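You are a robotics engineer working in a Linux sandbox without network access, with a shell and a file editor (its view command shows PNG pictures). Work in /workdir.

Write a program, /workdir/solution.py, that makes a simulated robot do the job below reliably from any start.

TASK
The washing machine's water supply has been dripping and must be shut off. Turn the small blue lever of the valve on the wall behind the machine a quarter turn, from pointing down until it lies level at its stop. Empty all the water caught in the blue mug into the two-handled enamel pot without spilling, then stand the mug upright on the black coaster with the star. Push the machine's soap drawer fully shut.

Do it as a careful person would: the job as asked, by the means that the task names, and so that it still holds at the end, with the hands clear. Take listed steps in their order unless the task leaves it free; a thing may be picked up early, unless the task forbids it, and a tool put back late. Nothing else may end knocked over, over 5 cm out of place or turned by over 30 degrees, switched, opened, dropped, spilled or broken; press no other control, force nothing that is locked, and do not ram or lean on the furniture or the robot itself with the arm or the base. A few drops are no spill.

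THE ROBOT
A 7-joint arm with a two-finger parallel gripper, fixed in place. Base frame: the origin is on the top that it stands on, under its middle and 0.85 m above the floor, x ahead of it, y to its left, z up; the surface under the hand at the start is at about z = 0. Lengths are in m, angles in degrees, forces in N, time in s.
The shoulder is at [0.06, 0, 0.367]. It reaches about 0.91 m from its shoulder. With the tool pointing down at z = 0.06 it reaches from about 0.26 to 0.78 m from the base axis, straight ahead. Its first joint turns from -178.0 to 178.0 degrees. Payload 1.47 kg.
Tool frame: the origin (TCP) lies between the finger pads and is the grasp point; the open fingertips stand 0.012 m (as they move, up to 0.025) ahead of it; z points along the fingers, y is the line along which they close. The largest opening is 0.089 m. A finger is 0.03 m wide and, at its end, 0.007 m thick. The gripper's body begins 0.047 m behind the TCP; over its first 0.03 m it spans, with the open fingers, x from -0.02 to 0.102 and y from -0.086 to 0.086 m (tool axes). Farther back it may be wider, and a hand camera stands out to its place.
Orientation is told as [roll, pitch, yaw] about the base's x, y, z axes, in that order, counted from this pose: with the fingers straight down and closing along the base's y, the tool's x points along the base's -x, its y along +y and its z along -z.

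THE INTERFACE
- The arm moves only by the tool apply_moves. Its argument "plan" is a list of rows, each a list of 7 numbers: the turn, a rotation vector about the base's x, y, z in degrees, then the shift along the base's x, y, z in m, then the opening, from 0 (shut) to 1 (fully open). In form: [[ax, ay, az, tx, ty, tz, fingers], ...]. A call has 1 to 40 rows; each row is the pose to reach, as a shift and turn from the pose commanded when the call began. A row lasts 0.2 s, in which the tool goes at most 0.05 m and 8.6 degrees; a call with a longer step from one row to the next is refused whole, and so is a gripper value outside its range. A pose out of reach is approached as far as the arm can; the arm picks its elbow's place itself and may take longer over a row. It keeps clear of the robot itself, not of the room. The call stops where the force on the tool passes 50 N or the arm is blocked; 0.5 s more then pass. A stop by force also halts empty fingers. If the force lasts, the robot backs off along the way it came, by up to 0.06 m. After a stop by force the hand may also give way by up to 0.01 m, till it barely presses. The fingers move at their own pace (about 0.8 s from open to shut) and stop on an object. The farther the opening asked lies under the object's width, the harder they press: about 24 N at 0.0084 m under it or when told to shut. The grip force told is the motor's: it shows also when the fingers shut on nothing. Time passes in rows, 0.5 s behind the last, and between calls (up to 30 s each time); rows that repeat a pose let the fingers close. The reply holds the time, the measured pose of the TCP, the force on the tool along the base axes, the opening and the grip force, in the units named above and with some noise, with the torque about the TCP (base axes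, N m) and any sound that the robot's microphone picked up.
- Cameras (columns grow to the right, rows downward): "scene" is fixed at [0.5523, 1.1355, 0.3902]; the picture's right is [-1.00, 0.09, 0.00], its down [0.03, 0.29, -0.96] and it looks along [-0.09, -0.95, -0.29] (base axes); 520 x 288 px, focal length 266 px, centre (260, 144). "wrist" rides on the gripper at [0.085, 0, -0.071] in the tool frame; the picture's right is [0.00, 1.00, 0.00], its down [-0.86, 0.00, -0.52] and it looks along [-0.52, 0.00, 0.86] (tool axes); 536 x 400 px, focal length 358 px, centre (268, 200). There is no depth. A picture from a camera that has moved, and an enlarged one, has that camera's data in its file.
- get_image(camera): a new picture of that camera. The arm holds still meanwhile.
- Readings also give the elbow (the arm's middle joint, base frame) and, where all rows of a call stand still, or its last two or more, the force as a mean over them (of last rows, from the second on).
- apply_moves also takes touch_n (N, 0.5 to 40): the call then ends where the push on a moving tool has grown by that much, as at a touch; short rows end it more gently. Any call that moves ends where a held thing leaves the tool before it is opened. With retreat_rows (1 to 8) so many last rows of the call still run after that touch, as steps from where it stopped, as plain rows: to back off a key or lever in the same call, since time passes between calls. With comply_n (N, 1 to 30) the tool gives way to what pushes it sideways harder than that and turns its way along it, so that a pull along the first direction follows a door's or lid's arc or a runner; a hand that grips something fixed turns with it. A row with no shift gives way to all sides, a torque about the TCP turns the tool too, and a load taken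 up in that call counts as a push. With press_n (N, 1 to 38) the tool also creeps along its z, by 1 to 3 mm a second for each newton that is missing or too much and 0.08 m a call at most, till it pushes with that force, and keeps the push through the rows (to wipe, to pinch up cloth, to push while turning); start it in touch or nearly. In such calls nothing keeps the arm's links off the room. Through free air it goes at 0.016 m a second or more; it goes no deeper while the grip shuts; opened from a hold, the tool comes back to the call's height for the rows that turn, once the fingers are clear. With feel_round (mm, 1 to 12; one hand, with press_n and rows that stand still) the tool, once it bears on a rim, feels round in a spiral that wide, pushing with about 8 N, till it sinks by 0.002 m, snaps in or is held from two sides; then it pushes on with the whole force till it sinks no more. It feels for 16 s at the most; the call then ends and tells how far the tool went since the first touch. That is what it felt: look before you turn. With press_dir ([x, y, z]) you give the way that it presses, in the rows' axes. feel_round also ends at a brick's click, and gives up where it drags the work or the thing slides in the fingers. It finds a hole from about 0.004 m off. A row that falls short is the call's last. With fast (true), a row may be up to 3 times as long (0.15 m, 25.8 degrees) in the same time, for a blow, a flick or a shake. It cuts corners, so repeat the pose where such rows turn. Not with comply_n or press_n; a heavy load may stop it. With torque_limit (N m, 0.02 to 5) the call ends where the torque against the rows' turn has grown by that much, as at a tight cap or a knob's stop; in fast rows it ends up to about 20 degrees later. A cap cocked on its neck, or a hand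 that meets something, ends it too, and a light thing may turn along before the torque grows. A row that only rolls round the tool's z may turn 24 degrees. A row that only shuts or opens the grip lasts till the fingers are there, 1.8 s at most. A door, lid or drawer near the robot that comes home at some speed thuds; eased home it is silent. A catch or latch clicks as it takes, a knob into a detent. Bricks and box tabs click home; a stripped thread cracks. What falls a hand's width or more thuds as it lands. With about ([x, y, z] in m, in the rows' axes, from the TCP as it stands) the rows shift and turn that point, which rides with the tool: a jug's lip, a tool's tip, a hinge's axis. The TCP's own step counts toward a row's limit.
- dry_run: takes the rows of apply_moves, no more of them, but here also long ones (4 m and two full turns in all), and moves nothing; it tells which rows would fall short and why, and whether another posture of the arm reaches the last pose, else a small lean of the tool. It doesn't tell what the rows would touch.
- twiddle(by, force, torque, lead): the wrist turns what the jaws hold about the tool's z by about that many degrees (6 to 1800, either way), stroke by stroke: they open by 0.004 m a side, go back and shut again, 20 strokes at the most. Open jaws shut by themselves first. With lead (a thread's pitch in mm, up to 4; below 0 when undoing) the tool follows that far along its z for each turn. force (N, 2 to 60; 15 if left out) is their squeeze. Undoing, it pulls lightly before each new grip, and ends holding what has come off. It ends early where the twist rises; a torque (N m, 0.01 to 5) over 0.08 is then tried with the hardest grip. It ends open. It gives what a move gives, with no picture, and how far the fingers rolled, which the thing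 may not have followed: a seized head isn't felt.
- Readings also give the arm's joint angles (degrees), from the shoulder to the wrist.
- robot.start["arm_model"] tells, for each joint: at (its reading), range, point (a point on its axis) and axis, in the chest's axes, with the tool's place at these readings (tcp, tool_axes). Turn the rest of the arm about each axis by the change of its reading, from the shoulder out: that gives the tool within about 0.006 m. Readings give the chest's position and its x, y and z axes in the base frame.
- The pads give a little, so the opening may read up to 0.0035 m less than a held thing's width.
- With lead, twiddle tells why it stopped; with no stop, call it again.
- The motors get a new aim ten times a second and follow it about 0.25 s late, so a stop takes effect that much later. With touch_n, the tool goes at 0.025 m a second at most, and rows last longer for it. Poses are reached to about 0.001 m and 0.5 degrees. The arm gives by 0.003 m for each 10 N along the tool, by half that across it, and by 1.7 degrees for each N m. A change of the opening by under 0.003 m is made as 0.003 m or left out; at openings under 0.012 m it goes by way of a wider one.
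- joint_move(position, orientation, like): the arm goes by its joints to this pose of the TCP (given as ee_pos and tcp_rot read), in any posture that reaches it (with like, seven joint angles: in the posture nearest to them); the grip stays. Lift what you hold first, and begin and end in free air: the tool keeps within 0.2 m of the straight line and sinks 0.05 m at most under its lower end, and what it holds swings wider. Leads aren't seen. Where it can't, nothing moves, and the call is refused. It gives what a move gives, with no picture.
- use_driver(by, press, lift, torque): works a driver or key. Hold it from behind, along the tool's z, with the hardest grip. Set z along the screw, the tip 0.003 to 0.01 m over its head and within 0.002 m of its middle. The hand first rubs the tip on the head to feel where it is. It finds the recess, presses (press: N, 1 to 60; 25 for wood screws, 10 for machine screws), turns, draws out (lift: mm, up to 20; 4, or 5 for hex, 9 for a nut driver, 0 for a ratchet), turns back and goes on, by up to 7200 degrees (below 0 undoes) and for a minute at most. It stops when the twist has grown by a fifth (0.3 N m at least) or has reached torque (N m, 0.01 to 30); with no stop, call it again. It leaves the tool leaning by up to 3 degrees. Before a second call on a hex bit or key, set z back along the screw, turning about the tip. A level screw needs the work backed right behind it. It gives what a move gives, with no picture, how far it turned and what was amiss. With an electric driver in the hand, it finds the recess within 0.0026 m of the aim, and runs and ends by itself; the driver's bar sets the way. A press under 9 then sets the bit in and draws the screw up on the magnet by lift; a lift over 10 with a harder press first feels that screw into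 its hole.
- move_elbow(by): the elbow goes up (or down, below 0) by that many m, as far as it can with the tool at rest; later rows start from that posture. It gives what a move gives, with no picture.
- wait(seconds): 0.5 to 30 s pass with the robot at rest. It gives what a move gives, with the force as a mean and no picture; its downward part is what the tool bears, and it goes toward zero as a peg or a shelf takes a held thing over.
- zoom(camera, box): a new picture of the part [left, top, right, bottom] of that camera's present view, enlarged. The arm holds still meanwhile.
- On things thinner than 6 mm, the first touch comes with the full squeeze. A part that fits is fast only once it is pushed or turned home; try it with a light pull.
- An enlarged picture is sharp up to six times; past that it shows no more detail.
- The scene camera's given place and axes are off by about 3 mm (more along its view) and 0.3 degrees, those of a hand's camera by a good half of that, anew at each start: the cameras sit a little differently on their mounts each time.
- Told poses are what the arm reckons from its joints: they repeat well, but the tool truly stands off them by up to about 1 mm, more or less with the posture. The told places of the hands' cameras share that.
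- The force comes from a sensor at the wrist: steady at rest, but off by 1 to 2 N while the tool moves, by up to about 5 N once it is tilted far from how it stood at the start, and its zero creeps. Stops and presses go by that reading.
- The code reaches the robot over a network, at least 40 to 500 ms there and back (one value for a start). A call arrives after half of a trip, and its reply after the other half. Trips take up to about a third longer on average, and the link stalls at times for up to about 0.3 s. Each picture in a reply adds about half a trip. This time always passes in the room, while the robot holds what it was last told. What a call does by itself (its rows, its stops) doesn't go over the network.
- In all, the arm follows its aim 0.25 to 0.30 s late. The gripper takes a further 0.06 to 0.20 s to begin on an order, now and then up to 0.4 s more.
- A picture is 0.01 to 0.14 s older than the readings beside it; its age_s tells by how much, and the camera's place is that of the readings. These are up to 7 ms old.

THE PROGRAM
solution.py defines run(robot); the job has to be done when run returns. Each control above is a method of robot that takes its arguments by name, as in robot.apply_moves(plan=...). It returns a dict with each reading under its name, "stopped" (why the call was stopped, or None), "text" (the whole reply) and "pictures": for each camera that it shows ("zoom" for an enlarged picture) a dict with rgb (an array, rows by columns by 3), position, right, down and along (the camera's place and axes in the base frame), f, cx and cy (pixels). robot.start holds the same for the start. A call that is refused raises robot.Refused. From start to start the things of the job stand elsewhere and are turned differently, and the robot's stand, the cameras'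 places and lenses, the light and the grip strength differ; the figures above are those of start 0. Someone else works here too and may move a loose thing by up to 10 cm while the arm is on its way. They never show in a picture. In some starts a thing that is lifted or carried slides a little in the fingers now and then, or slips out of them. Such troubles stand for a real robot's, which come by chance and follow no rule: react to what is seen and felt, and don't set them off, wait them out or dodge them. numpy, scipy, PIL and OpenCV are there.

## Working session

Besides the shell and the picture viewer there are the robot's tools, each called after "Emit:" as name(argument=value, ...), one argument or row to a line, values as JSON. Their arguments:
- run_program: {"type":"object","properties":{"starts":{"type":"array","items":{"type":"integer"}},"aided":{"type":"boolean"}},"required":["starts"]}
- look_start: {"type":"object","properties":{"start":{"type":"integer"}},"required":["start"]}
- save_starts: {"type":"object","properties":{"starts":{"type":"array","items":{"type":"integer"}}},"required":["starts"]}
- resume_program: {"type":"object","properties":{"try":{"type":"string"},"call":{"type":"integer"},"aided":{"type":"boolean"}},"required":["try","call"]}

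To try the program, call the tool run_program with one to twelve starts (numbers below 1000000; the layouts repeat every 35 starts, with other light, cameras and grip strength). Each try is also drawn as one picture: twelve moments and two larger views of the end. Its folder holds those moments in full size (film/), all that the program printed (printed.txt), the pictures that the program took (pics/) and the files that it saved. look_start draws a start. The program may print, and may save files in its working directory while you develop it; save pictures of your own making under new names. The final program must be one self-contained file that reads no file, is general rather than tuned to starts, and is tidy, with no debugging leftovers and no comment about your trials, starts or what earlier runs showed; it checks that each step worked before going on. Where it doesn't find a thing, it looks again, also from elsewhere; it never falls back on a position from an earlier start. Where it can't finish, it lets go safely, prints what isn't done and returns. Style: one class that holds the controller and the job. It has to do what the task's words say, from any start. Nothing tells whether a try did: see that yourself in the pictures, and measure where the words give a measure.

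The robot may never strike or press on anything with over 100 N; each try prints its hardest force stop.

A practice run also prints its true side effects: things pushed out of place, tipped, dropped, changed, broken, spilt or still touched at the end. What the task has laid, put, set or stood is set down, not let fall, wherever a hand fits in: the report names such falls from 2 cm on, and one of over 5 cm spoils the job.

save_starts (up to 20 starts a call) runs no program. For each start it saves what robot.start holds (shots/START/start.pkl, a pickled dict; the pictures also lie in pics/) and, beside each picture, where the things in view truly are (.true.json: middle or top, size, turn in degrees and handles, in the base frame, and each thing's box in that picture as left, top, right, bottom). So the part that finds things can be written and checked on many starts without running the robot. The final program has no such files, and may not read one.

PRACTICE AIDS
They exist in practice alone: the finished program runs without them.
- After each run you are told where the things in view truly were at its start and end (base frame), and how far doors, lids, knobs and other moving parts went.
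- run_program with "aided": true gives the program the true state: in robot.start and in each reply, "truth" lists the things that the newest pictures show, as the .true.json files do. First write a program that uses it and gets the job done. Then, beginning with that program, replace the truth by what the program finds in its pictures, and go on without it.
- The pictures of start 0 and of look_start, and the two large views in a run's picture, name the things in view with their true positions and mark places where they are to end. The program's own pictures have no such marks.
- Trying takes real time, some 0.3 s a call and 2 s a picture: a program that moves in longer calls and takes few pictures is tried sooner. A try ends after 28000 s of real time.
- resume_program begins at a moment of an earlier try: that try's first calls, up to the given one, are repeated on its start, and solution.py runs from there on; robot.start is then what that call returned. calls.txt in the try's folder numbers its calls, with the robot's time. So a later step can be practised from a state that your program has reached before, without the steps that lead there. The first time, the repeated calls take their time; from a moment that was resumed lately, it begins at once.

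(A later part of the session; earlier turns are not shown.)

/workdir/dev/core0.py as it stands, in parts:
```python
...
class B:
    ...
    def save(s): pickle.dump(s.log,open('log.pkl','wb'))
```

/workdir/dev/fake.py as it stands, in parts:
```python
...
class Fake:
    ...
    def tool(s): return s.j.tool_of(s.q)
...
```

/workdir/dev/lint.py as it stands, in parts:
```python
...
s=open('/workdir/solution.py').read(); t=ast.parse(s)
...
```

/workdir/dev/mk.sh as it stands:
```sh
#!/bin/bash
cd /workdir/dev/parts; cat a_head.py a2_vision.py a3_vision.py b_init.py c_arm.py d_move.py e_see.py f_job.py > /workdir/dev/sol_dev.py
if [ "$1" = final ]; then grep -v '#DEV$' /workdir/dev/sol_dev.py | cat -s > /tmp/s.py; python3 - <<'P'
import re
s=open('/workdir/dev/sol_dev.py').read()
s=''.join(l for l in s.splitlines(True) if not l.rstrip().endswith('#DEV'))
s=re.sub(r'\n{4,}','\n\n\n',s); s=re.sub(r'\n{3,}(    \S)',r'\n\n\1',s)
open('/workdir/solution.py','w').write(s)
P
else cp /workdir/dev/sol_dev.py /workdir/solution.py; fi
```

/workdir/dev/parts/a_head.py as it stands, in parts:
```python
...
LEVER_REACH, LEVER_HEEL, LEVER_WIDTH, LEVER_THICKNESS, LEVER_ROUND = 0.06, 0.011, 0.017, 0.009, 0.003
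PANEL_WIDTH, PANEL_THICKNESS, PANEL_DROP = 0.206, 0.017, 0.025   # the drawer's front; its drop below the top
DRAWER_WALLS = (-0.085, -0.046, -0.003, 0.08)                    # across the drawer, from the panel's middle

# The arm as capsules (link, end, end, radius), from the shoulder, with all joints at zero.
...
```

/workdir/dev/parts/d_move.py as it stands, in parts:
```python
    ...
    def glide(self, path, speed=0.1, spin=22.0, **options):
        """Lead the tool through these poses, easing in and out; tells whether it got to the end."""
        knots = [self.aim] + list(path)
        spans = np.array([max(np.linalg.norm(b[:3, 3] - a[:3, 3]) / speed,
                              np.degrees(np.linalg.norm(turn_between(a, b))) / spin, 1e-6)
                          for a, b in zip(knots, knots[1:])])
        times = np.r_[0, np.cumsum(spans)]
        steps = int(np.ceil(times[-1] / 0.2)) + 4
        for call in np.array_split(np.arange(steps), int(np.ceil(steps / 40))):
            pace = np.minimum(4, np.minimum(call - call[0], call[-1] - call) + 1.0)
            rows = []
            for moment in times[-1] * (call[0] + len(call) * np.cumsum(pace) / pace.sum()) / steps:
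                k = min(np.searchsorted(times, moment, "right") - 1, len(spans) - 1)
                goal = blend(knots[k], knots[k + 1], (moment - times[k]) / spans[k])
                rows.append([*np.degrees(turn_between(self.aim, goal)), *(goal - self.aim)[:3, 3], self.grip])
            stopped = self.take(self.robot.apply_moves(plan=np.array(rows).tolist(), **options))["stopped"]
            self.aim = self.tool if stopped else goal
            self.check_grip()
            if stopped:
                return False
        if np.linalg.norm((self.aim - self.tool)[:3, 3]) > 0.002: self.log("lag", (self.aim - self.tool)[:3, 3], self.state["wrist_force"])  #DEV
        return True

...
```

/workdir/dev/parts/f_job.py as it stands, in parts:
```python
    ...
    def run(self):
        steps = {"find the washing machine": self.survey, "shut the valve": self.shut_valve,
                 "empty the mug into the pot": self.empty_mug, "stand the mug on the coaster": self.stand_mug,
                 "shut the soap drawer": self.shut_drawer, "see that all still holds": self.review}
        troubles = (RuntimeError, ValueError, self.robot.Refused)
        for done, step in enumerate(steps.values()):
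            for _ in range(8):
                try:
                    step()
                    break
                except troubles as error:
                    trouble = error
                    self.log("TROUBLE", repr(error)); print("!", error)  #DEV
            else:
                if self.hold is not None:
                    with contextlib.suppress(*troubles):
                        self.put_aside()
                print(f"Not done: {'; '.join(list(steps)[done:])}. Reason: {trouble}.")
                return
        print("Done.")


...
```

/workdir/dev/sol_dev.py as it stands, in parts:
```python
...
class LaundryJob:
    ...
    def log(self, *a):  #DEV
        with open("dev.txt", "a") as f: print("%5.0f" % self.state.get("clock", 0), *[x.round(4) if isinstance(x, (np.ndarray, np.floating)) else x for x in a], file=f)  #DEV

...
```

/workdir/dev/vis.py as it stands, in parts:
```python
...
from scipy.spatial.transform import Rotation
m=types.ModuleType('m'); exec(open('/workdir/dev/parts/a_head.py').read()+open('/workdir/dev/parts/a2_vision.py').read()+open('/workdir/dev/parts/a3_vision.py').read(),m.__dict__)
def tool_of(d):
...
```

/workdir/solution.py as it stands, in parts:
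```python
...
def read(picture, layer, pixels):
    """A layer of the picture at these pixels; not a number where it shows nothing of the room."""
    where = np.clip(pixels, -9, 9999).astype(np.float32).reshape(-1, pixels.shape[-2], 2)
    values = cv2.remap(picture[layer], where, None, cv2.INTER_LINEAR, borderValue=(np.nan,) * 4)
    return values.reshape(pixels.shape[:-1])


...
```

```bash
cd /workdir/dev; cut -c1-90 /tmp/a.txt /tmp/b.txt; python3 - <<'P'
fn='parts/a_head.py'; s=open(fn).read()
a='''PANEL_WIDTH, PANEL_THICKNESS, PANEL_DROP = 0.206, 0.017, 0.025   # the drawer's front; its drop below the top
DRAWER_WALLS = (-0.085, -0.046, -0.003, 0.08)                    # across the drawer, from the panel's middle
'''
b='''PANEL_THICKNESS, PANEL_DROP = 0.017, 0.025     # the drawer's front; its drop below the top
DRAWER_WALLS = (-0.085, -0.046, -0.003, 0.08)  # across the drawer, from the panel's middle
'''
assert a in s; open(fn,'w').write(s.replace(a,b))
P
./mk.sh final; python3 lint.py; cp ../solution.py ../dev/final_v1.py; cat sumr.py; ls ../runs | tail -3; ls ../runs/023_start131
```

```text
0 Done. 8s c98 p30 jh0 G 155 P [69] S [438] pitch [(48, -157)] pour ['0.022'] tip 0.022 ca
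2 Done. 7s c100 p32 jh0 G 332 P [18] S [551] pitch [(26, 9)] pour ['0.022'] tip 0.022 carr
4 Done. 8s c112 p35 jh0 G 385 P [92] S [366] pitch [(22, -18)] pour ['0.023'] tip 0.022 ca
6 Done. 6s c98 p30 jh0 G 199 P [250] S [465] pitch [(58, -50)] pour ['0.022'] tip 0.022 ca
8 Done. 6s c96 p30 jh0 G 137 P [77] S [395] pitch [(34, 21)] pour ['0.024'] tip 0.024 carr
10 Done. 8s c103 p34 jh0 G 54 P [33] S [456] pitch [(58, 167)] pour ['0.020'] tip 0.022 ca
1 Done. 8s c95 p32 jh0 G 248 P [242] S [245] pitch [(28, -30)] pour ['0.022'] tip 0.022 ca
3 Done. 8s c109 p30 jh0 G 230 P [142] S [293] pitch [(35, -4)] pour ['0.022'] tip 0.022 ca
5 Done. 7s c99 p30 jh0 G 131 P [83] S [457] pitch [(58, -145)] pour ['0.022'] tip 0.022 ca
7 Done. 7s c100 p34 jh0 G 200 P [162] S [265] pitch [(39, -13)] pour ['0.022'] tip 0.022 c
9 Done. 7s c114 p30 jh0 G 157 P [73] S [299] pitch [(50, -168)] pour ['0.022'] tip 0.022 c
11 Done. 8s c119 p30 jh0 G 102 P [113] S [213] pitch [(32, -45)] pour ['0.022'] tip 0.022 
unused fn __init__
1368 lines
['                print(f"Not done: {\'; \'.join(list(steps)[done:])}. Reason: {trouble}.")', '        print("Done.")']
# one line per run: slides, tilt, troubles; montage of the mug after the pour
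import sys,glob,re,numpy as np; sys.path.insert(0,'/workdir/dev')
import shots
from PIL import Image, ImageDraw
ims=[]
for d in sorted(glob.glob(f'/workdir/runs/{sys.argv[1]}*'),key=lambda d:int(d.split('start')[1])):
    L=open(d+'/dev.txt').read().replace('[',' ').replace(']',' ').split('\n'); o=[]
    for l in L:
        w=l.split()
        if len(w)<2: continue
        if w[1]=='pitch': o.append(f'p{w[2][:-2]}/h{w[4][:-2]}')
        if w[1]=='gripped': o.append(f'g{w[3]}')
        if w[1:3]==['pour','plan']: u=float(w[4]); o.append('side%.0f'%(np.sign(u-.5)*(25+46*abs(2*u-1)**.5)))
        if w[1]=='hold':
            v=np.array(w[3:9],float)
            if np.abs(v[:3]).max()>0.0025 or np.abs(v[3:5]).max()>2.5: o.append('%ss(%.0f %.0f %.0f|%.0f %.0f)'%(w[0],*v[:3]*1e3,*v[3:5]))
            lv=w[9]
        if w[1]=='down': dn=w[2]+':'+w[3]
        if w[1] in('TROUBLE','MOVED','STOP') or w[1:3] in(['no','way'],['hop','refused']): o.append(' '.join(w)[:70])
        if w[1]=='tip' and float(w[3])<0.01: o.append('tip'+w[3])
        if w[1]=='push': pu=w[3]+'N '+w[-1]
        if w[1]=='lever' and 'None' not in l: la=re.findall(r'float64\((.*?)\)',l)[0]
    print(d.split('start')[1],*o,'lv',lv,'down',dn,'drawer',pu,'lever',la,'pics',len(glob.glob(d+'/pics/*.png')))
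    S=[s for s in shots.shots(d) if s['tag'].startswith('measure_hold')]
    if S:
        im=Image.open(S[-1]['file']).convert('RGB').crop((88,100,448,400)).resize((210,175),Image.LANCZOS); ImageDraw.Draw(im).text((3,3),d.split('start')[1],fill=(255,0,0)); ims.append(im)
W=Image.new('RGB',(210*min(6,len(ims)),175*((len(ims)+5)//6)))
for k,im in enumerate(ims): W.paste(im,(k%6*210,k//6*175))
W.save('/workdir/dev/m.png')
023_start129
023_start130
023_start131
calls.txt
dev.txt
film
film.png
pics
printed.txt
shots.pkl
solution.py
```

Emit:
run_program(
  starts=[132,133,134,135,136,137,138,139,140,141,142,143],
)

```text
start 132: the program ran to its end; ended at 287 s after 167 calls; force stops 0; side effects: none; picture: runs/024_start132/film.png
truly, at the start (base frame, m): washer stop valve lever middle [0.169, -0.793, 0.226], turned to 0.0 degrees (shut 0.0, open 90.0); mug middle [0.246, -0.207, 0.048], turned 23.0 degrees; enamel dye pot middle [0.309, -0.692, 0.05], turned -54.0 degrees; powdered coaster middle [0.115, -0.365, 0.004], turned -25.0 degrees; washing machine soap drawer middle [0.593, -0.447, -0.08], slid to 0.1 (shut 0.0, open 0.2)
truly, at the end (base frame, m): washer stop valve lever middle [0.186, -0.81, 0.25], turned to 90.0 degrees (shut 0.0, open 90.0); mug middle [0.127, -0.353, 0.056], turned 53.0 degrees; enamel dye pot middle [0.309, -0.692, 0.05], turned -54.0 degrees; powdered coaster middle [0.115, -0.365, 0.004], turned -25.0 degrees; washing machine soap drawer middle [0.522, -0.518, -0.08], slid to 0.0 (shut 0.0, open 0.2); washing machine plug middle [-0.078, -0.601, 0.243], turned 135.0 degrees; laundry detergent middle [0.226, -0.764, 0.692], turned 135.0 degrees; washing machine cord middle [-0.064, -0.62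, 0.062]; laundry detergent middle [0.057, -0.594, 0.692], turned 135.0 degrees; powdered coaster middle [-0.025, -0.506, 0.004], turned -135.0 degrees
truly, parts that move: washer stop valve lever turns from 0 (shut) to 90 (open) degrees: 0 at the start, 0 to 90 on the way, 90 at the end; washing machine soap drawer slides from 0 (shut) to 200 (open) mm: 100 at the start, -0 to 100 on the way, 0 at the end; washing machine program dial turns from 0 (shut) to 315 (open) degrees: -0 at the start, -0 to -0 on the way, -0 at the end; tumble dryer water tank slides from 0 (shut) to 200 (open) mm: 0 at the start, 0 to 0 on the way, 0 at the end; tumble dryer program dial turns from 0 (shut) to 315 (open) degrees: -0 at the start, -0 to -0 on the way, -0 at the end; washing machine door turns from 0 (shut) to 130 (open) degrees: 0 at the start, 0 to 0 on the way, 0 at the end
Done.

start 133: the program ran to its end; ended at 286 s after 155 calls; force stops 0; side effects: none; picture: runs/024_start133/film.png
truly, at the start (base frame, m): washer stop valve lever middle [0.58, -0.442, 0.226], turned to 0.0 degrees (shut 0.0, open 90.0); mug middle [0.437, 0.049, 0.048], turned 4.0 degrees; enamel dye pot middle [0.628, -0.3, 0.05], turned -160.0 degrees; powdered coaster middle [0.37, -0.355, 0.004], turned -17.0 degrees; washing machine soap drawer middle [0.636, 0.103, -0.08], slid to 0.1 (shut 0.0, open 0.2); washing machine plug middle [0.27, -0.481, 0.243], turned 180.0 degrees; laundry detergent middle [0.36, -0.38, 0.692], turned 180.0 degrees; powdered coaster middle [0.24, -0.353, 0.004], turned -90.0 degrees; washing machine cord middle [0.294, -0.484, 0.062]; tumble dryer plug middle [-0.08, -0.481, 0.243], turned 180.0 degrees
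truly, at the end (base frame, m): washer stop valve lever middle [0.604, -0.442, 0.25], turned to 90.0 degrees (shut 0.0, open 90.0); mug middle [0.373, -0.336, 0.056], turned 79.0 degrees; enamel dye pot middle [0.628, -0.3, 0.05], turned -160.0 degrees; powdered coaster middle [0.37, -0.355, 0.004], turned -17.0 degrees; washing machine soap drawer middle [0.636, 0.003, -0.08], slid to 0.0 (shut 0.0, open 0.2); washing machine plug middle [0.27, -0.481, 0.243], turned 180.0 degrees; laundry detergent middle [0.6, -0.38, 0.692], turned 180.0 degrees; powdered coaster middle [0.24, -0.353, 0.004], turned -90.0 degrees; laundry detergent middle [0.36, -0.38, 0.692], turned 180.0 degrees
truly, parts that move: washer stop valve lever turns from 0 (shut) to 90 (open) degrees: 0 at the start, 0 to 90 on the way, 90 at the end; washing machine soap drawer slides from 0 (shut) to 200 (open) mm: 100 at the start, -0 to 100 on the way, 0 at the end; tumble dryer water tank slides from 0 (shut) to 200 (open) mm: 0 at the start, 0 to 0 on the way, 0 at the end; washing machine program dial turns from 0 (shut) to 315 (open) degrees: -0 at the start, -0 to -0 on the way, -0 at the end; washing machine power button slides from 0 (shut) to 2 (open) mm: -0 at the start, -0 to -0 on the way, -0 at the end; washing machine door turns from 0 (shut) to 130 (open) degrees: 0 at the start, 0 to 0 on the way, 0 at the end
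Done.

start 134: the program ran to its end; ended at 288 s after 152 calls; force stops 0; side effects: none; picture: runs/024_start134/film.png
truly, at the start (base frame, m): washer stop valve lever middle [0.098, -0.722, 0.226], turned to 0.0 degrees (shut 0.0, open 90.0); mug middle [0.006, -0.292, 0.048], turned 32.0 degrees; enamel dye pot middle [0.26, -0.458, 0.05], turned -75.0 degrees; powdered coaster middle [0.129, -0.679, 0.004], turned 15.0 degrees; washing machine soap drawer middle [0.522, -0.377, -0.08], slid to 0.1 (shut 0.0, open 0.2); laundry detergent middle [0.156, -0.693, 0.692], turned 135.0 degrees; laundry detergent middle [-0.014, -0.523, 0.692], turned 135.0 degrees; washing machine plug middle [-0.149, -0.531, 0.243], turned 135.0 degrees
truly, at the end (base frame, m): washer stop valve lever middle [0.115, -0.739, 0.25], turned to 90.0 degrees (shut 0.0, open 90.0); mug middle [0.111, -0.669, 0.056], turned 146.0 degrees; enamel dye pot middle [0.26, -0.458, 0.05], turned -75.0 degrees; powdered coaster middle [0.129, -0.679, 0.004], turned 15.0 degrees; washing machine soap drawer middle [0.452, -0.447, -0.08], slid to 0.0 (shut 0.0, open 0.2); laundry detergent middle [0.156, -0.693, 0.692], turned 135.0 degrees; washing machine cord middle [-0.134, -0.55, 0.062]; laundry detergent middle [-0.014, -0.523, 0.692], turned 135.0 degrees
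truly, parts that move: washer stop valve lever turns from 0 (shut) to 90 (open) degrees: 0 at the start, 0 to 90 on the way, 90 at the end; washing machine soap drawer slides from 0 (shut) to 200 (open) mm: 100 at the start, -0 to 100 on the way, 0 at the end; washing machine program dial turns from 0 (shut) to 315 (open) degrees: -0 at the start, -0 to -0 on the way, -0 at the end; tumble dryer water tank slides from 0 (shut) to 200 (open) mm: 0 at the start, 0 to 0 on the way, 0 at the end; washing machine door turns from 0 (shut) to 130 (open) degrees: 0 at the start, 0 to 0 on the way, 0 at the end
Done.

start 135: the program ran to its end; ended at 246 s after 125 calls; force stops 0; side effects: none; picture: runs/024_start135/film.png
truly, at the start (base frame, m): washer stop valve lever middle [0.722, 0.098, 0.226], turned to 0.0 degrees (shut 0.0, open 90.0); mug middle [0.262, 0.201, 0.048], turned 55.0 degrees; enamel dye pot middle [0.457, 0.421, 0.05], turned -129.0 degrees; powdered coaster middle [0.577, 0.273, 0.004], turned -123.0 degrees; washing machine soap drawer middle [0.377, 0.522, -0.08], slid to 0.1 (shut 0.0, open 0.2); washing machine plug middle [0.531, -0.149, 0.243], turned -135.0 degrees; small spray bottle middle [0.354, -0.184, 0.662], turned -135.0 degrees; laundry detergent middle [0.523, -0.014, 0.692], turned -135.0 degrees; powdered coaster middle [0.46, 0.035, 0.004], turned -45.0 degrees; washing machine cord middle [0.55, -0.134, 0.062]
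truly, at the end (base frame, m): washer stop valve lever middle [0.739, 0.115, 0.25], turned to 90.0 degrees (shut 0.0, open 90.0); mug middle [0.574, 0.29, 0.056], turned 90.0 degrees; enamel dye pot middle [0.457, 0.421, 0.05], turned -129.0 degrees; powdered coaster middle [0.577, 0.273, 0.004], turned -123.0 degrees; washing machine soap drawer middle [0.447, 0.451, -0.08], slid to 0.0 (shut 0.0, open 0.2); washing machine plug middle [0.531, -0.149, 0.243], turned -135.0 degrees; powdered coaster middle [0.46, 0.035, 0.004], turned -45.0 degrees; washing machine cord middle [0.55, -0.134, 0.062]
truly, parts that move: washer stop valve lever turns from 0 (shut) to 90 (open) degrees: 0 at the start, 0 to 90 on the way, 90 at the end; washing machine soap drawer slides from 0 (shut) to 200 (open) mm: 100 at the start, -0 to 100 on the way, 0 at the end; washing machine program dial turns from 0 (shut) to 315 (open) degrees: -0 at the start, -0 to -0 on the way, -0 at the end; washing machine door turns from 0 (shut) to 130 (open) degrees: 0 at the start, 0 to 0 on the way, 0 at the end
Done.

start 136: the program ran to its end; ended at 238 s after 135 calls; force stops 0; side effects: none; picture: runs/024_start136/film.png
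truly, at the start (base frame, m): washer stop valve lever middle [0.63, -0.392, 0.226], turned to 0.0 degrees (shut 0.0, open 90.0); mug middle [0.469, -0.005, 0.048], turned -39.0 degrees; enamel dye pot middle [0.716, -0.156, 0.05], turned 80.0 degrees; powdered coaster middle [0.524, -0.317, 0.004], turned 21.0 degrees; washing machine soap drawer middle [0.686, 0.153, -0.08], slid to 0.1 (shut 0.0, open 0.2); laundry detergent middle [0.41, -0.33, 0.692], turned 180.0 degrees; washing machine plug middle [0.32, -0.431, 0.243], turned 180.0 degrees; laundry detergent middle [0.65, -0.33, 0.692], turned 180.0 degrees; powdered coaster middle [0.337, -0.25, 0.004], turned -90.0 degrees
truly, at the end (base frame, m): washer stop valve lever middle [0.654, -0.392, 0.25], turned to 89.9 degrees (shut 0.0, open 90.0); mug middle [0.526, -0.335, 0.056], turned -84.0 degrees; enamel dye pot middle [0.716, -0.156, 0.05], turned 80.0 degrees; washing machine soap drawer middle [0.686, 0.053, -0.08], slid to 0.0 (shut 0.0, open 0.2); laundry detergent middle [0.65, -0.33, 0.692], turned 180.0 degrees; washing machine cord middle [0.344, -0.434, 0.062]; powdered coaster middle [0.337, -0.25, 0.004], turned -90.0 degrees; laundry detergent middle [0.41, -0.33, 0.692], turned 180.0 degrees
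truly, parts that move: washer stop valve lever turns from 0 (shut) to 90 (open) degrees: 0 at the start, 0 to 89.9 on the way, 89.9 at the end; washing machine soap drawer slides from 0 (shut) to 200 (open) mm: 100 at the start, 0 to 100 on the way, 0 at the end; washing machine program dial turns from 0 (shut) to 315 (open) degrees: -0 at the start, -0 to -0 on the way, -0 at the end; tumble dryer water tank slides from 0 (shut) to 200 (open) mm: 0 at the start, 0 to 0 on the way, 0 at the end; washing machine door turns from 0 (shut) to 130 (open) degrees: 0 at the start, 0 to 0 on the way, 0 at the end
Done.

start 137: the program ran to its end; ended at 264 s after 134 calls; force stops 0; side effects: none; picture: runs/024_start137/film.png
truly, at the start (base frame, m): washer stop valve lever middle [0.758, 0.134, 0.226], turned to 0.0 degrees (shut 0.0, open 90.0); mug middle [0.201, 0.196, 0.048], turned 173.0 degrees; enamel dye pot middle [0.402, 0.353, 0.05], turned -42.0 degrees; powdered coaster middle [0.706, 0.116, 0.004], turned -160.0 degrees; washing machine soap drawer middle [0.412, 0.558, -0.08], slid to 0.1 (shut 0.0, open 0.2)
truly, at the end (base frame, m): washer stop valve lever middle [0.775, 0.151, 0.25], turned to 90.0 degrees (shut 0.0, open 90.0); mug middle [0.693, 0.101, 0.056], turned -132.0 degrees; enamel dye pot middle [0.402, 0.353, 0.05], turned -42.0 degrees; powdered coaster middle [0.706, 0.116, 0.004], turned -160.0 degrees; washing machine soap drawer middle [0.482, 0.487, -0.08], slid to 0.0 (shut 0.0, open 0.2); washing machine plug middle [0.566, -0.113, 0.243], turned -135.0 degrees; powdered coaster middle [0.473, 0.049, 0.004], turned -45.0 degrees; washing machine cord middle [0.585, -0.099, 0.062]; laundry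 detergent middle [0.728, 0.191, 0.692], turned -135.0 degrees
truly, parts that move: washer stop valve lever turns from 0 (shut) to 90 (open) degrees: 0 at the start, 0 to 90 on the way, 90 at the end; washing machine soap drawer slides from 0 (shut) to 200 (open) mm: 100 at the start, -0 to 100 on the way, 0 at the end; washing machine program dial turns from 0 (shut) to 315 (open) degrees: -0 at the start, -0 to -0 on the way, -0 at the end; tumble dryer water tank slides from 0 (shut) to 200 (open) mm: 0 at the start, 0 to 0 on the way, 0 at the end; washing machine door turns from 0 (shut) to 130 (open) degrees: 0 at the start, 0 to 0 on the way, 0 at the end
Done.

start 138: the program ran to its end; ended at 275 s after 166 calls; force stops 0; side effects: none; picture: runs/024_start138/film.png
truly, at the start (base frame, m): washer stop valve lever middle [0.687, 0.133, 0.226], turned to 0.0 degrees (shut 0.0, open 90.0); mug middle [0.183, 0.237, 0.048], turned 58.0 degrees; enamel dye pot middle [0.523, 0.398, 0.05], turned 44.0 degrees; powdered coaster middle [0.457, 0.06, 0.004], turned -15.0 degrees; washing machine soap drawer middle [0.341, 0.557, -0.08], slid to 0.1 (shut 0.0, open 0.2); powdered coaster middle [0.322, 0.018, 0.004], turned -45.0 degrees; tumble dryer water tank middle [-0.066, 0.05, -0.082], slid to 0.0 (shut 0.0, open 0.2); green cotton piece middle [-0.085, -0.198, 0.001], its own corners [[-0.354, -0.184, 0.001], [-0.071, -0.467, 0.001], [0.184, -0.212, 0.001], [-0.099, 0.071, 0.001]], 100% lying open; washing machine plug middle [0.495, -0.114, 0.243], turned -135.0 degrees; washing machine cord middle [0.514, -0.099, 0.062]
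truly, at the end (base frame, m): washer stop valve lever middle [0.704, 0.15, 0.25], turned to 90.0 degrees (shut 0.0, open 90.0); mug middle [0.446, 0.071, 0.056], turned 134.0 degrees; enamel dye pot middle [0.523, 0.398, 0.05], turned 44.0 degrees; powdered coaster middle [0.458, 0.06, 0.004], turned -15.0 degrees; washing machine soap drawer middle [0.412, 0.487, -0.08], slid to 0.0 (shut 0.0, open 0.2); laundry detergent middle [0.658, 0.191, 0.692], turned -135.0 degrees
truly, parts that move: washer stop valve lever turns from 0 (shut) to 90 (open) degrees: 0 at the start, 0 to 90 on the way, 90 at the end; washing machine soap drawer slides from 0 (shut) to 200 (open) mm: 100 at the start, -0 to 100 on the way, 0 at the end; tumble dryer water tank slides from 0 (shut) to 200 (open) mm: 0 at the start, 0 to 0 on the way, 0 at the end; washing machine program dial turns from 0 (shut) to 315 (open) degrees: -0 at the start, -0 to -0 on the way, -0 at the end; washing machine power button slides from 0 (shut) to 2 (open) mm: -0 at the start, -0 to -0 on the way, -0 at the end; washing machine door turns from 0 (shut) to 130 (open) degrees: 0 at the start, 0 to 0 on the way, 0 at the end
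Done.

start 139: the program ran to its end; ended at 392 s after 270 calls; force stops 0; side effects: tea mug tipped; spilled 79 ml or g; tea mug was dropped, not set down; something was spilt; picture: runs/024_start139/film.png
truly, at the start (base frame, m): washer stop valve lever middle [0.133, -0.758, 0.226], turned to 0.0 degrees (shut 0.0, open 90.0); mug middle [0.06, -0.359, 0.048], turned 25.0 degrees; enamel dye pot middle [0.201, -0.658, 0.05], turned -130.0 degrees; powdered coaster middle [0.021, -0.583, 0.004], turned -118.0 degrees; washing machine soap drawer middle [0.558, -0.412, -0.08], slid to 0.1 (shut 0.0, open 0.2)
truly, at the end (base frame, m): washer stop valve lever middle [0.15, -0.775, 0.25], turned to 90.0 degrees (shut 0.0, open 90.0); mug middle [0.011, -0.511, 0.056], turned -65.0 degrees; enamel dye pot middle [0.286, -0.623, 0.05], turned -129.0 degrees; powdered coaster middle [0.027, -0.604, 0.004], turned -113.0 degrees; washing machine soap drawer middle [0.558, -0.412, -0.08], slid to 0.1 (shut 0.0, open 0.2); washing machine program dial middle [0.424, -0.29, -0.073], turned to -0.0 degrees (shut 0.0, open 315.0)
truly, parts that move: washer stop valve lever turns from 0 (shut) to 90 (open) degrees: 0 at the start, 0 to 90 on the way, 90 at the end; washing machine soap drawer slides from 0 (shut) to 200 (open) mm: 100 at the start, 100 to 100 on the way, 100 at the end; washing machine program dial turns from 0 (shut) to 315 (open) degrees: -0 at the start, -0 to -0 on the way, -0 at the end; tumble dryer water tank slides from 0 (shut) to 200 (open) mm: 0 at the start, 0 to 0 on the way, 0 at the end
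Not done: empty the mug into the pot; stand the mug on the coaster; shut the soap drawer; see that all still holds. Reason: the mug is not to be seen standing on the machine.

start 140: the program ran to its end; ended at 230 s after 123 calls; force stops 0; side effects: none; picture: runs/024_start140/film.png
truly, at the start (base frame, m): washer stop valve lever middle [0.758, 0.134, 0.226], turned to 0.0 degrees (shut 0.0, open 90.0); mug middle [0.327, 0.213, 0.048], turned 104.0 degrees; enamel dye pot middle [0.652, 0.251, 0.05], turned -38.0 degrees; powdered coaster middle [0.535, 0.061, 0.004], turned -45.0 degrees; washing machine soap drawer middle [0.412, 0.558, -0.08], slid to 0.1 (shut 0.0, open 0.2)
truly, at the end (base frame, m): washer stop valve lever middle [0.775, 0.151, 0.25], turned to 90.0 degrees (shut 0.0, open 90.0); mug middle [0.517, 0.07, 0.056], turned 155.0 degrees; enamel dye pot middle [0.652, 0.251, 0.05], turned -38.0 degrees; powdered coaster middle [0.535, 0.061, 0.004], turned -45.0 degrees; washing machine soap drawer middle [0.482, 0.487, -0.08], slid to 0.0 (shut 0.0, open 0.2); washing machine plug middle [0.566, -0.113, 0.243], turned -135.0 degrees; laundry detergent middle [0.728, 0.191, 0.692], turned -135.0 degrees; powdered coaster middle [0.487, -0.077, 0.004], turned -45.0 degrees
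truly, parts that move: washer stop valve lever turns from 0 (shut) to 90 (open) degrees: 0 at the start, 0 to 90 on the way, 90 at the end; washing machine soap drawer slides from 0 (shut) to 200 (open) mm: 100 at the start, -0 to 100 on the way, 0 at the end; washing machine program dial turns from 0 (shut) to 315 (open) degrees: -0 at the start, -0 to -0 on the way, -0 at the end; tumble dryer water tank slides from 0 (shut) to 200 (open) mm: 0 at the start, 0 to 0 on the way, 0 at the end; washing machine door turns from 0 (shut) to 130 (open) degrees: 0 at the start, 0 to 0 on the way, 0 at the end
Done.

start 141: the program ran to its end; ended at 240 s after 132 calls; force stops 0; side effects: none; picture: runs/024_start141/film.png
truly, at the start (base frame, m): washer stop valve lever middle [0.58, -0.442, 0.226], turned to 0.0 degrees (shut 0.0, open 90.0); mug middle [0.305, 0.021, 0.048], turned -169.0 degrees; enamel dye pot middle [0.575, -0.038, 0.05], turned -167.0 degrees; powdered coaster middle [0.481, -0.371, 0.004], turned 25.0 degrees; washing machine soap drawer middle [0.636, 0.103, -0.08], slid to 0.1 (shut 0.0, open 0.2)
truly, at the end (base frame, m): washer stop valve lever middle [0.604, -0.442, 0.25], turned to 90.0 degrees (shut 0.0, open 90.0); mug middle [0.464, -0.383, 0.056], turned -142.0 degrees; enamel dye pot middle [0.575, -0.038, 0.05], turned -167.0 degrees; powdered coaster middle [0.481, -0.371, 0.004], turned 25.0 degrees; washing machine soap drawer middle [0.636, 0.003, -0.08], slid to 0.0 (shut 0.0, open 0.2); washing machine plug middle [0.27, -0.481, 0.243], turned 180.0 degrees; laundry detergent middle [0.6, -0.38, 0.692], turned 180.0 degrees; powdered coaster middle [0.284, -0.3, 0.004], turned -90.0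 degrees
truly, parts that move: washer stop valve lever turns from 0 (shut) to 90 (open) degrees: 0 at the start, 0 to 90 on the way, 90 at the end; washing machine soap drawer slides from 0 (shut) to 200 (open) mm: 100 at the start, -0 to 100 on the way, 0 at the end; washing machine program dial turns from 0 (shut) to 315 (open) degrees: -0 at the start, -0 to -0 on the way, -0 at the end; tumble dryer water tank slides from 0 (shut) to 200 (open) mm: 0 at the start, 0 to 0 on the way, 0 at the end; washing machine power button slides from 0 (shut) to 2 (open) mm: -0 at the start, -0 to -0 on the way, -0 at the end; washing machine start button slides from 0 (shut) to 2 (open) mm: -0 at the start, -0 to -0 on the way, -0 at the end; washing machine door turns from 0 (shut) to 130 (open) degrees: 0 at the start, 0 to 0 on the way, 0 at the end
Done.

start 142: the program ran to its end; ended at 528 s after 275 calls; force stops 0; side effects: spilled 76 ml or g; tea mug was dropped, not set down; something was spilt; picture: runs/024_start142/film.png
truly, at the start (base frame, m): washer stop valve lever middle [0.722, 0.098, 0.226], turned to 0.0 degrees (shut 0.0, open 90.0); mug middle [0.311, 0.349, 0.048], turned -55.0 degrees; enamel dye pot middle [0.681, 0.194, 0.05], turned -47.0 degrees; powdered coaster middle [0.348, 0.139, 0.004], turned 129.0 degrees; washing machine soap drawer middle [0.377, 0.522, -0.08], slid to 0.1 (shut 0.0, open 0.2); laundry detergent middle [0.693, 0.156, 0.692], turned -135.0 degrees; laundry detergent middle [0.523, -0.014, 0.692], turned -135.0 degrees
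truly, at the end (base frame, m): washer stop valve lever middle [0.739, 0.115, 0.25], turned to 90.0 degrees (shut 0.0, open 90.0); enamel dye pot middle [0.681, 0.194, 0.05], turned -47.0 degrees; powdered coaster middle [0.348, 0.139, 0.004], turned 129.0 degrees; washing machine soap drawer middle [0.377, 0.522, -0.08], slid to 0.1 (shut 0.0, open 0.2); powdered coaster middle [0.443, 0.018, 0.004], turned -45.0 degrees; washing machine plug middle [0.531, -0.149, 0.243], turned -135.0 degrees; washing machine program dial middle [0.255, 0.388, -0.073], turned to -0.0 degrees (shut 0.0, open 315.0)
truly, parts that move: washer stop valve lever turns from 0 (shut) to 90 (open) degrees: 0 at the start, 0 to 90 on the way, 90 at the end; washing machine soap drawer slides from 0 (shut) to 200 (open) mm: 100 at the start, 100 to 100 on the way, 100 at the end; washing machine program dial turns from 0 (shut) to 315 (open) degrees: -0 at the start, -0 to -0 on the way, -0 at the end; tumble dryer water tank slides from 0 (shut) to 200 (open) mm: 0 at the start, 0 to 0 on the way, 0 at the end
Not done: empty the mug into the pot; stand the mug on the coaster; shut the soap drawer; see that all still holds. Reason: the mug is not to be seen standing on the machine.

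start 143: the program ran to its end; ended at 265 s after 141 calls; force stops 0; side effects: none; picture: runs/024_start143/film.png
truly, at the start (base frame, m): washer stop valve lever middle [0.722, 0.098, 0.226], turned to 0.0 degrees (shut 0.0, open 90.0); mug middle [0.23, 0.185, 0.048], turned -110.0 degrees; enamel dye pot middle [0.475, 0.301, 0.05], turned -73.0 degrees; powdered coaster middle [0.61, 0.064, 0.004], turned 172.0 degrees; washing machine soap drawer middle [0.377, 0.522, -0.08], slid to 0.1 (shut 0.0, open 0.2)
truly, at the end (base frame, m): washer stop valve lever middle [0.739, 0.115, 0.25], turned to 90.0 degrees (shut 0.0, open 90.0); mug middle [0.604, 0.045, 0.056], turned -106.0 degrees; enamel dye pot middle [0.475, 0.301, 0.05], turned -73.0 degrees; powdered coaster middle [0.61, 0.064, 0.004], turned 171.0 degrees; washing machine soap drawer middle [0.447, 0.451, -0.08], slid to 0.0 (shut 0.0, open 0.2); washing machine plug middle [0.531, -0.149, 0.243], turned -135.0 degrees; washing machine cord middle [0.55, -0.134, 0.062]; powdered coaster middle [0.402, -0.062, 0.004], turned -45.0 degrees
truly, parts that move: washer stop valve lever turns from 0 (shut) to 90 (open) degrees: 0 at the start, 0 to 90 on the way, 90 at the end; washing machine soap drawer slides from 0 (shut) to 200 (open) mm: 100 at the start, -0 to 100 on the way, 0 at the end; washing machine program dial turns from 0 (shut) to 315 (open) degrees: -0 at the start, -0 to -0 on the way, -0 at the end; tumble dryer water tank slides from 0 (shut) to 200 (open) mm: 0 at the start, 0 to 0 on the way, 0 at the end; washing machine door turns from 0 (shut) to 130 (open) degrees: 0 at the start, 0 to 0 on the way, 0 at the end
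Done.
```

View /workdir/runs/024_start139/film.png

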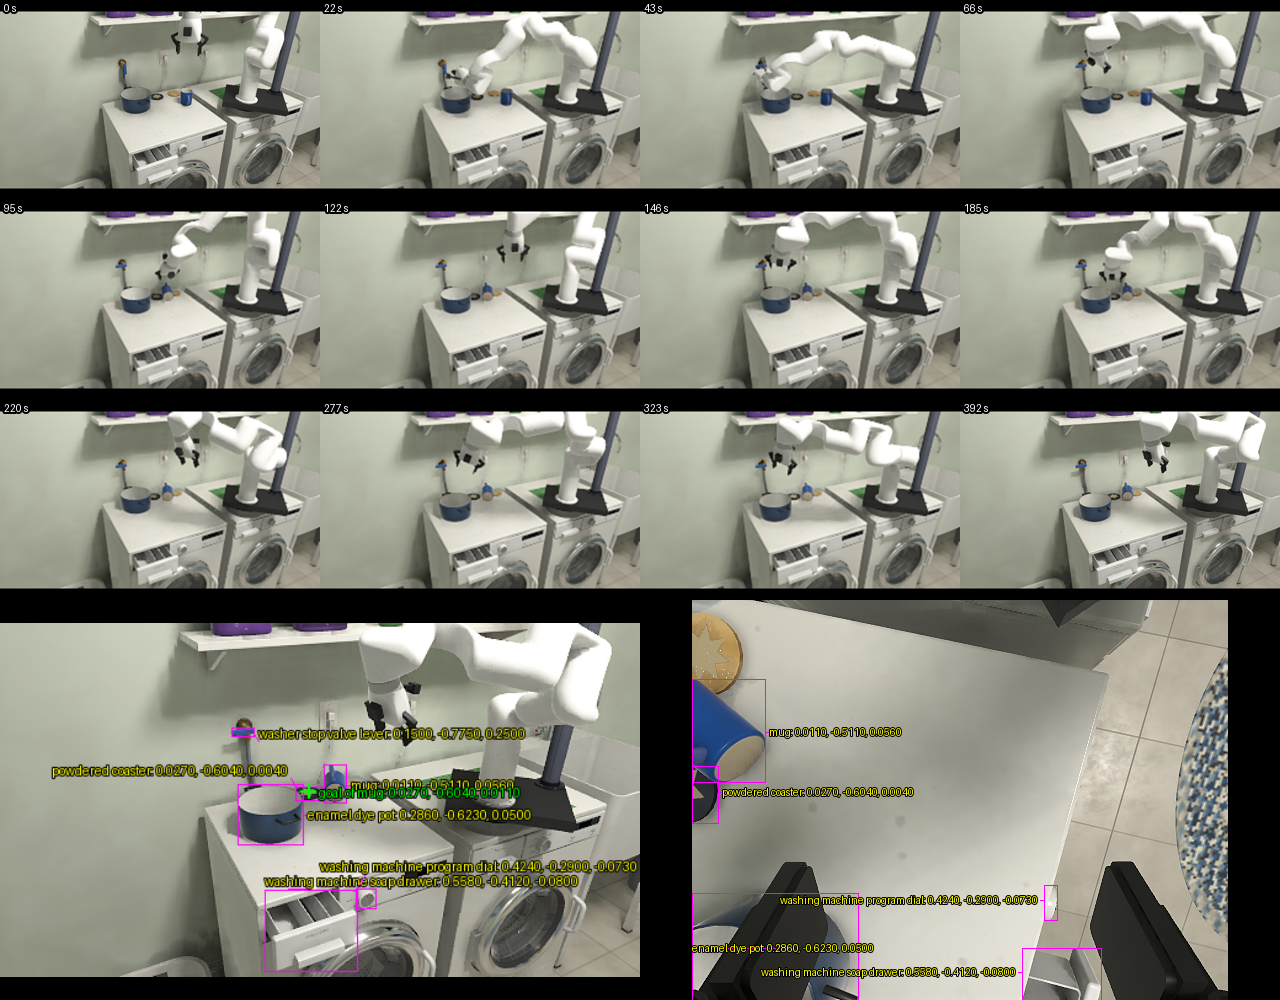

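View /workdir/runs/024_start142/film.png

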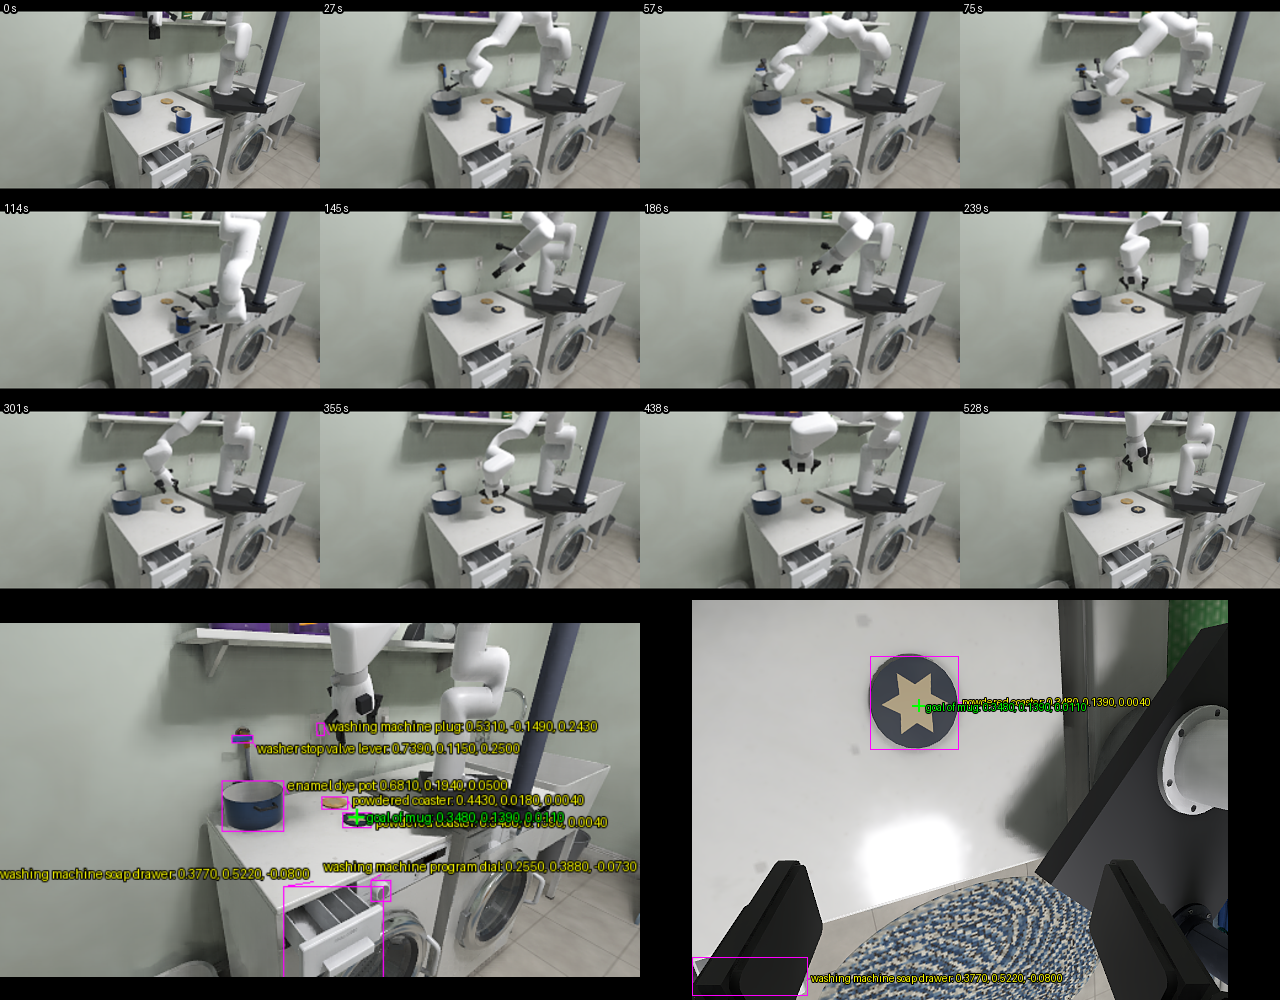

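```bash
cd /workdir/runs; for s in 139 142; do echo == $s; sed -n 1,100p 024_start$s/calls.txt | cut -c1-170 | sed -n 38,85p; done; ls 024_start139/pics | head -60 | grep png | tr '\n' ' '
```

```text
== 139
38 62.8 s joint_move
39 63.9 s joint_move
40 65.7 s joint_move
41 65.8 s get_image
42 69.3 s joint_move
43 69.5 s get_image
44 74.8 s joint_move
45 75.9 s joint_move
46 77.1 s joint_move
47 78.4 s joint_move
48 79.4 s joint_move
49 79.6 s get_image
50 84.7 s apply_moves
51 84.8 s get_image
52 86.7 s apply_moves
53 86.8 s get_image
54 89.2 s apply_moves
55 89.4 s get_image
56 94.8 s apply_moves
57 96.5 s apply_moves
58 99.7 s apply_moves
59 101.4 s joint_move
60 101.5 s get_image
61 104.6 s joint_move
62 104.8 s get_image
63 107.7 s joint_move
64 107.9 s get_image
65 110.1 s joint_move
66 110.2 s get_image
67 112.3 s joint_move
68 112.4 s get_image
69 114.7 s joint_move
70 114.8 s get_image
71 117.9 s joint_move
72 119.1 s joint_move
73 119.2 s get_image
74 121.5 s joint_move
75 121.7 s get_image
76 124.0 s joint_move
77 124.2 s get_image
78 126.9 s joint_move
79 127.0 s get_image
80 129.2 s joint_move
81 129.4 s get_image
82 131.5 s joint_move
83 133.4 s joint_move
84 134.4 s joint_move
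85 135.4 s joint_move
== 142
38 77.9 s get_image
39 82.0 s joint_move
40 82.5 s get_image
41 86.2 s joint_move
42 86.8 s get_image
43 98.0 s joint_move
44 100.3 s joint_move
45 102.0 s joint_move
46 103.6 s joint_move
47 105.3 s joint_move
48 106.7 s joint_move
49 107.3 s get_image
50 113.8 s apply_moves
51 114.4 s get_image
52 116.7 s apply_moves
53 117.2 s get_image
54 120.0 s apply_moves
55 120.6 s get_image
56 125.1 s apply_moves
57 127.1 s apply_moves
58 130.7 s apply_moves
59 132.6 s joint_move
60 133.1 s get_image
61 135.9 s joint_move
62 137.4 s joint_move
63 137.9 s get_image
64 142.1 s joint_move
65 142.6 s get_image
66 145.5 s joint_move
67 146.0 s get_image
68 148.7 s joint_move
69 149.3 s get_image
70 152.1 s joint_move
71 152.7 s get_image
72 155.8 s joint_move
73 156.3 s get_image
74 158.9 s joint_move
75 159.4 s get_image
76 162.3 s joint_move
77 162.9 s get_image
78 165.6 s joint_move
79 166.2 s get_image
80 170.5 s joint_move
81 171.8 s joint_move
82 172.3 s get_image
83 175.1 s joint_move
84 175.6 s get_image
85 178.4 s joint_move
000_scene.png 000_wrist.png 001_wrist.png 003_wrist.png 006_wrist.png 008_wrist.png 011_wrist.png 015_wrist.png 017_wrist.png 022_wrist.png 038_wrist.png 041_wrist.png 046_wrist.png 052_wrist.png 054_wrist.png 061_wrist.png 064_wrist.png 066_wrist.png 068_wrist.png 075_wrist.png 077_wrist.png 080_wrist.png 082_wrist.png 084_wrist.png 087_wrist.png 090_wrist.png 093_wrist.png 095_wrist.png 097_wrist.png 100_wrist.png 
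```

```bash
cd /workdir/runs; ls 024_start142/pics | grep png | head -24 | tr '\n' ' '; echo; python3 - <<'P'
from PIL import Image, ImageDraw
import glob
W=Image.new('RGB',(4*402,600))
for r,s in enumerate((139,142)):
    fs=sorted(glob.glob(f'/workdir/runs/024_start{s}/pics/*_wrist.png'))
    n=[l.split() for l in open(f'/workdir/runs/024_start{s}/calls.txt')]
    idx=[int(w[0]) for w in n if w[-1]=='get_image']
    k=idx.index(49)+1
    for c in range(4):
        im=Image.open(fs[k+c]).convert('RGB').resize((402,300),Image.LANCZOS); ImageDraw.Draw(im).text((3,3),fs[k+c][-13:]+f' call {idx[k+c-1]}',fill=(255,0,0)); W.paste(im,(402*c,300*r))
W.save('/workdir/dev/m.png')
P
head -5 024_start139/calls.txt; cat 024_start139/pics/068_wrist.json | head -c 1200
```

```text
000_scene.png 000_wrist.png 001_wrist.png 008_wrist.png 011_wrist.png 013_wrist.png 021_wrist.png 043_wrist.png 045_wrist.png 049_wrist.png 052_wrist.png 054_wrist.png 063_wrist.png 066_wrist.png 068_wrist.png 071_wrist.png 077_wrist.png 081_wrist.png 083_wrist.png 086_wrist.png 088_wrist.png 090_wrist.png 093_wrist.png 095_wrist.png 
1 0.1 s get_image
2 3.1 s joint_move
3 3.2 s get_image
4 5.2 s joint_move
5 5.4 s get_image
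{"position": [0.0335, -0.3723, 0.1958], "right": [-0.5163, 0.8564, -0.0005], "down": [0.8412, 0.5071, -0.1879], "along": [-0.1607, -0.0975, -0.9822], "f": 358.5, "cx": 268.0, "cy": 200.0, "age_s": 0.041}
```

View /workdir/dev/m.png

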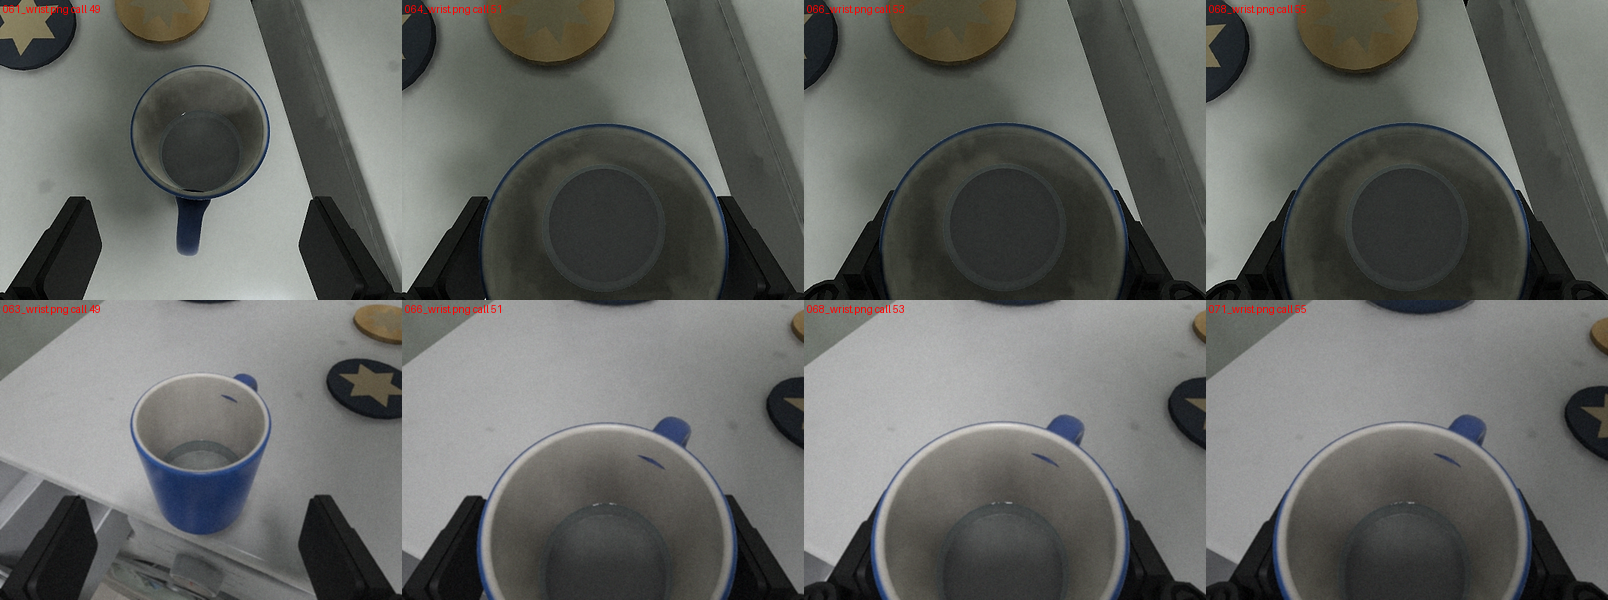

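```bash
cd /workdir/dev; python3 - <<'P'
fn='parts/d_move.py'; s=open(fn).read()
a='''            self.aim = self.tool if stopped else goal
'''
b='''            if self.hold is not None: self.log("glide", len(rows), "from", self.aim[:3, 3], "to", goal[:3, 3], "at", self.tool[:3, 3], "F", self.state["wrist_force"], self.state["opening"], self.state["finger_force"], self.state["text"] if stopped else "")  #DEV
            if self.hold is not None and stopped: self.log(np.array(rows).round(3))  #DEV
            self.aim = self.tool if stopped else goal
'''
assert s.count(a)==1; open(fn,'w').write(s.replace(a,b))
fn='parts/f_job.py'; s=open(fn).read()
a='''                    self.log("TROUBLE", repr(error)); print("!", error)  #DEV
'''
b=a+'''                    if "slipped" in str(error): return  #DEV
'''
assert s.count(a)==1; open(fn,'w').write(s.replace(a,b))
P
./mk.sh
```

```text
(no output)
```

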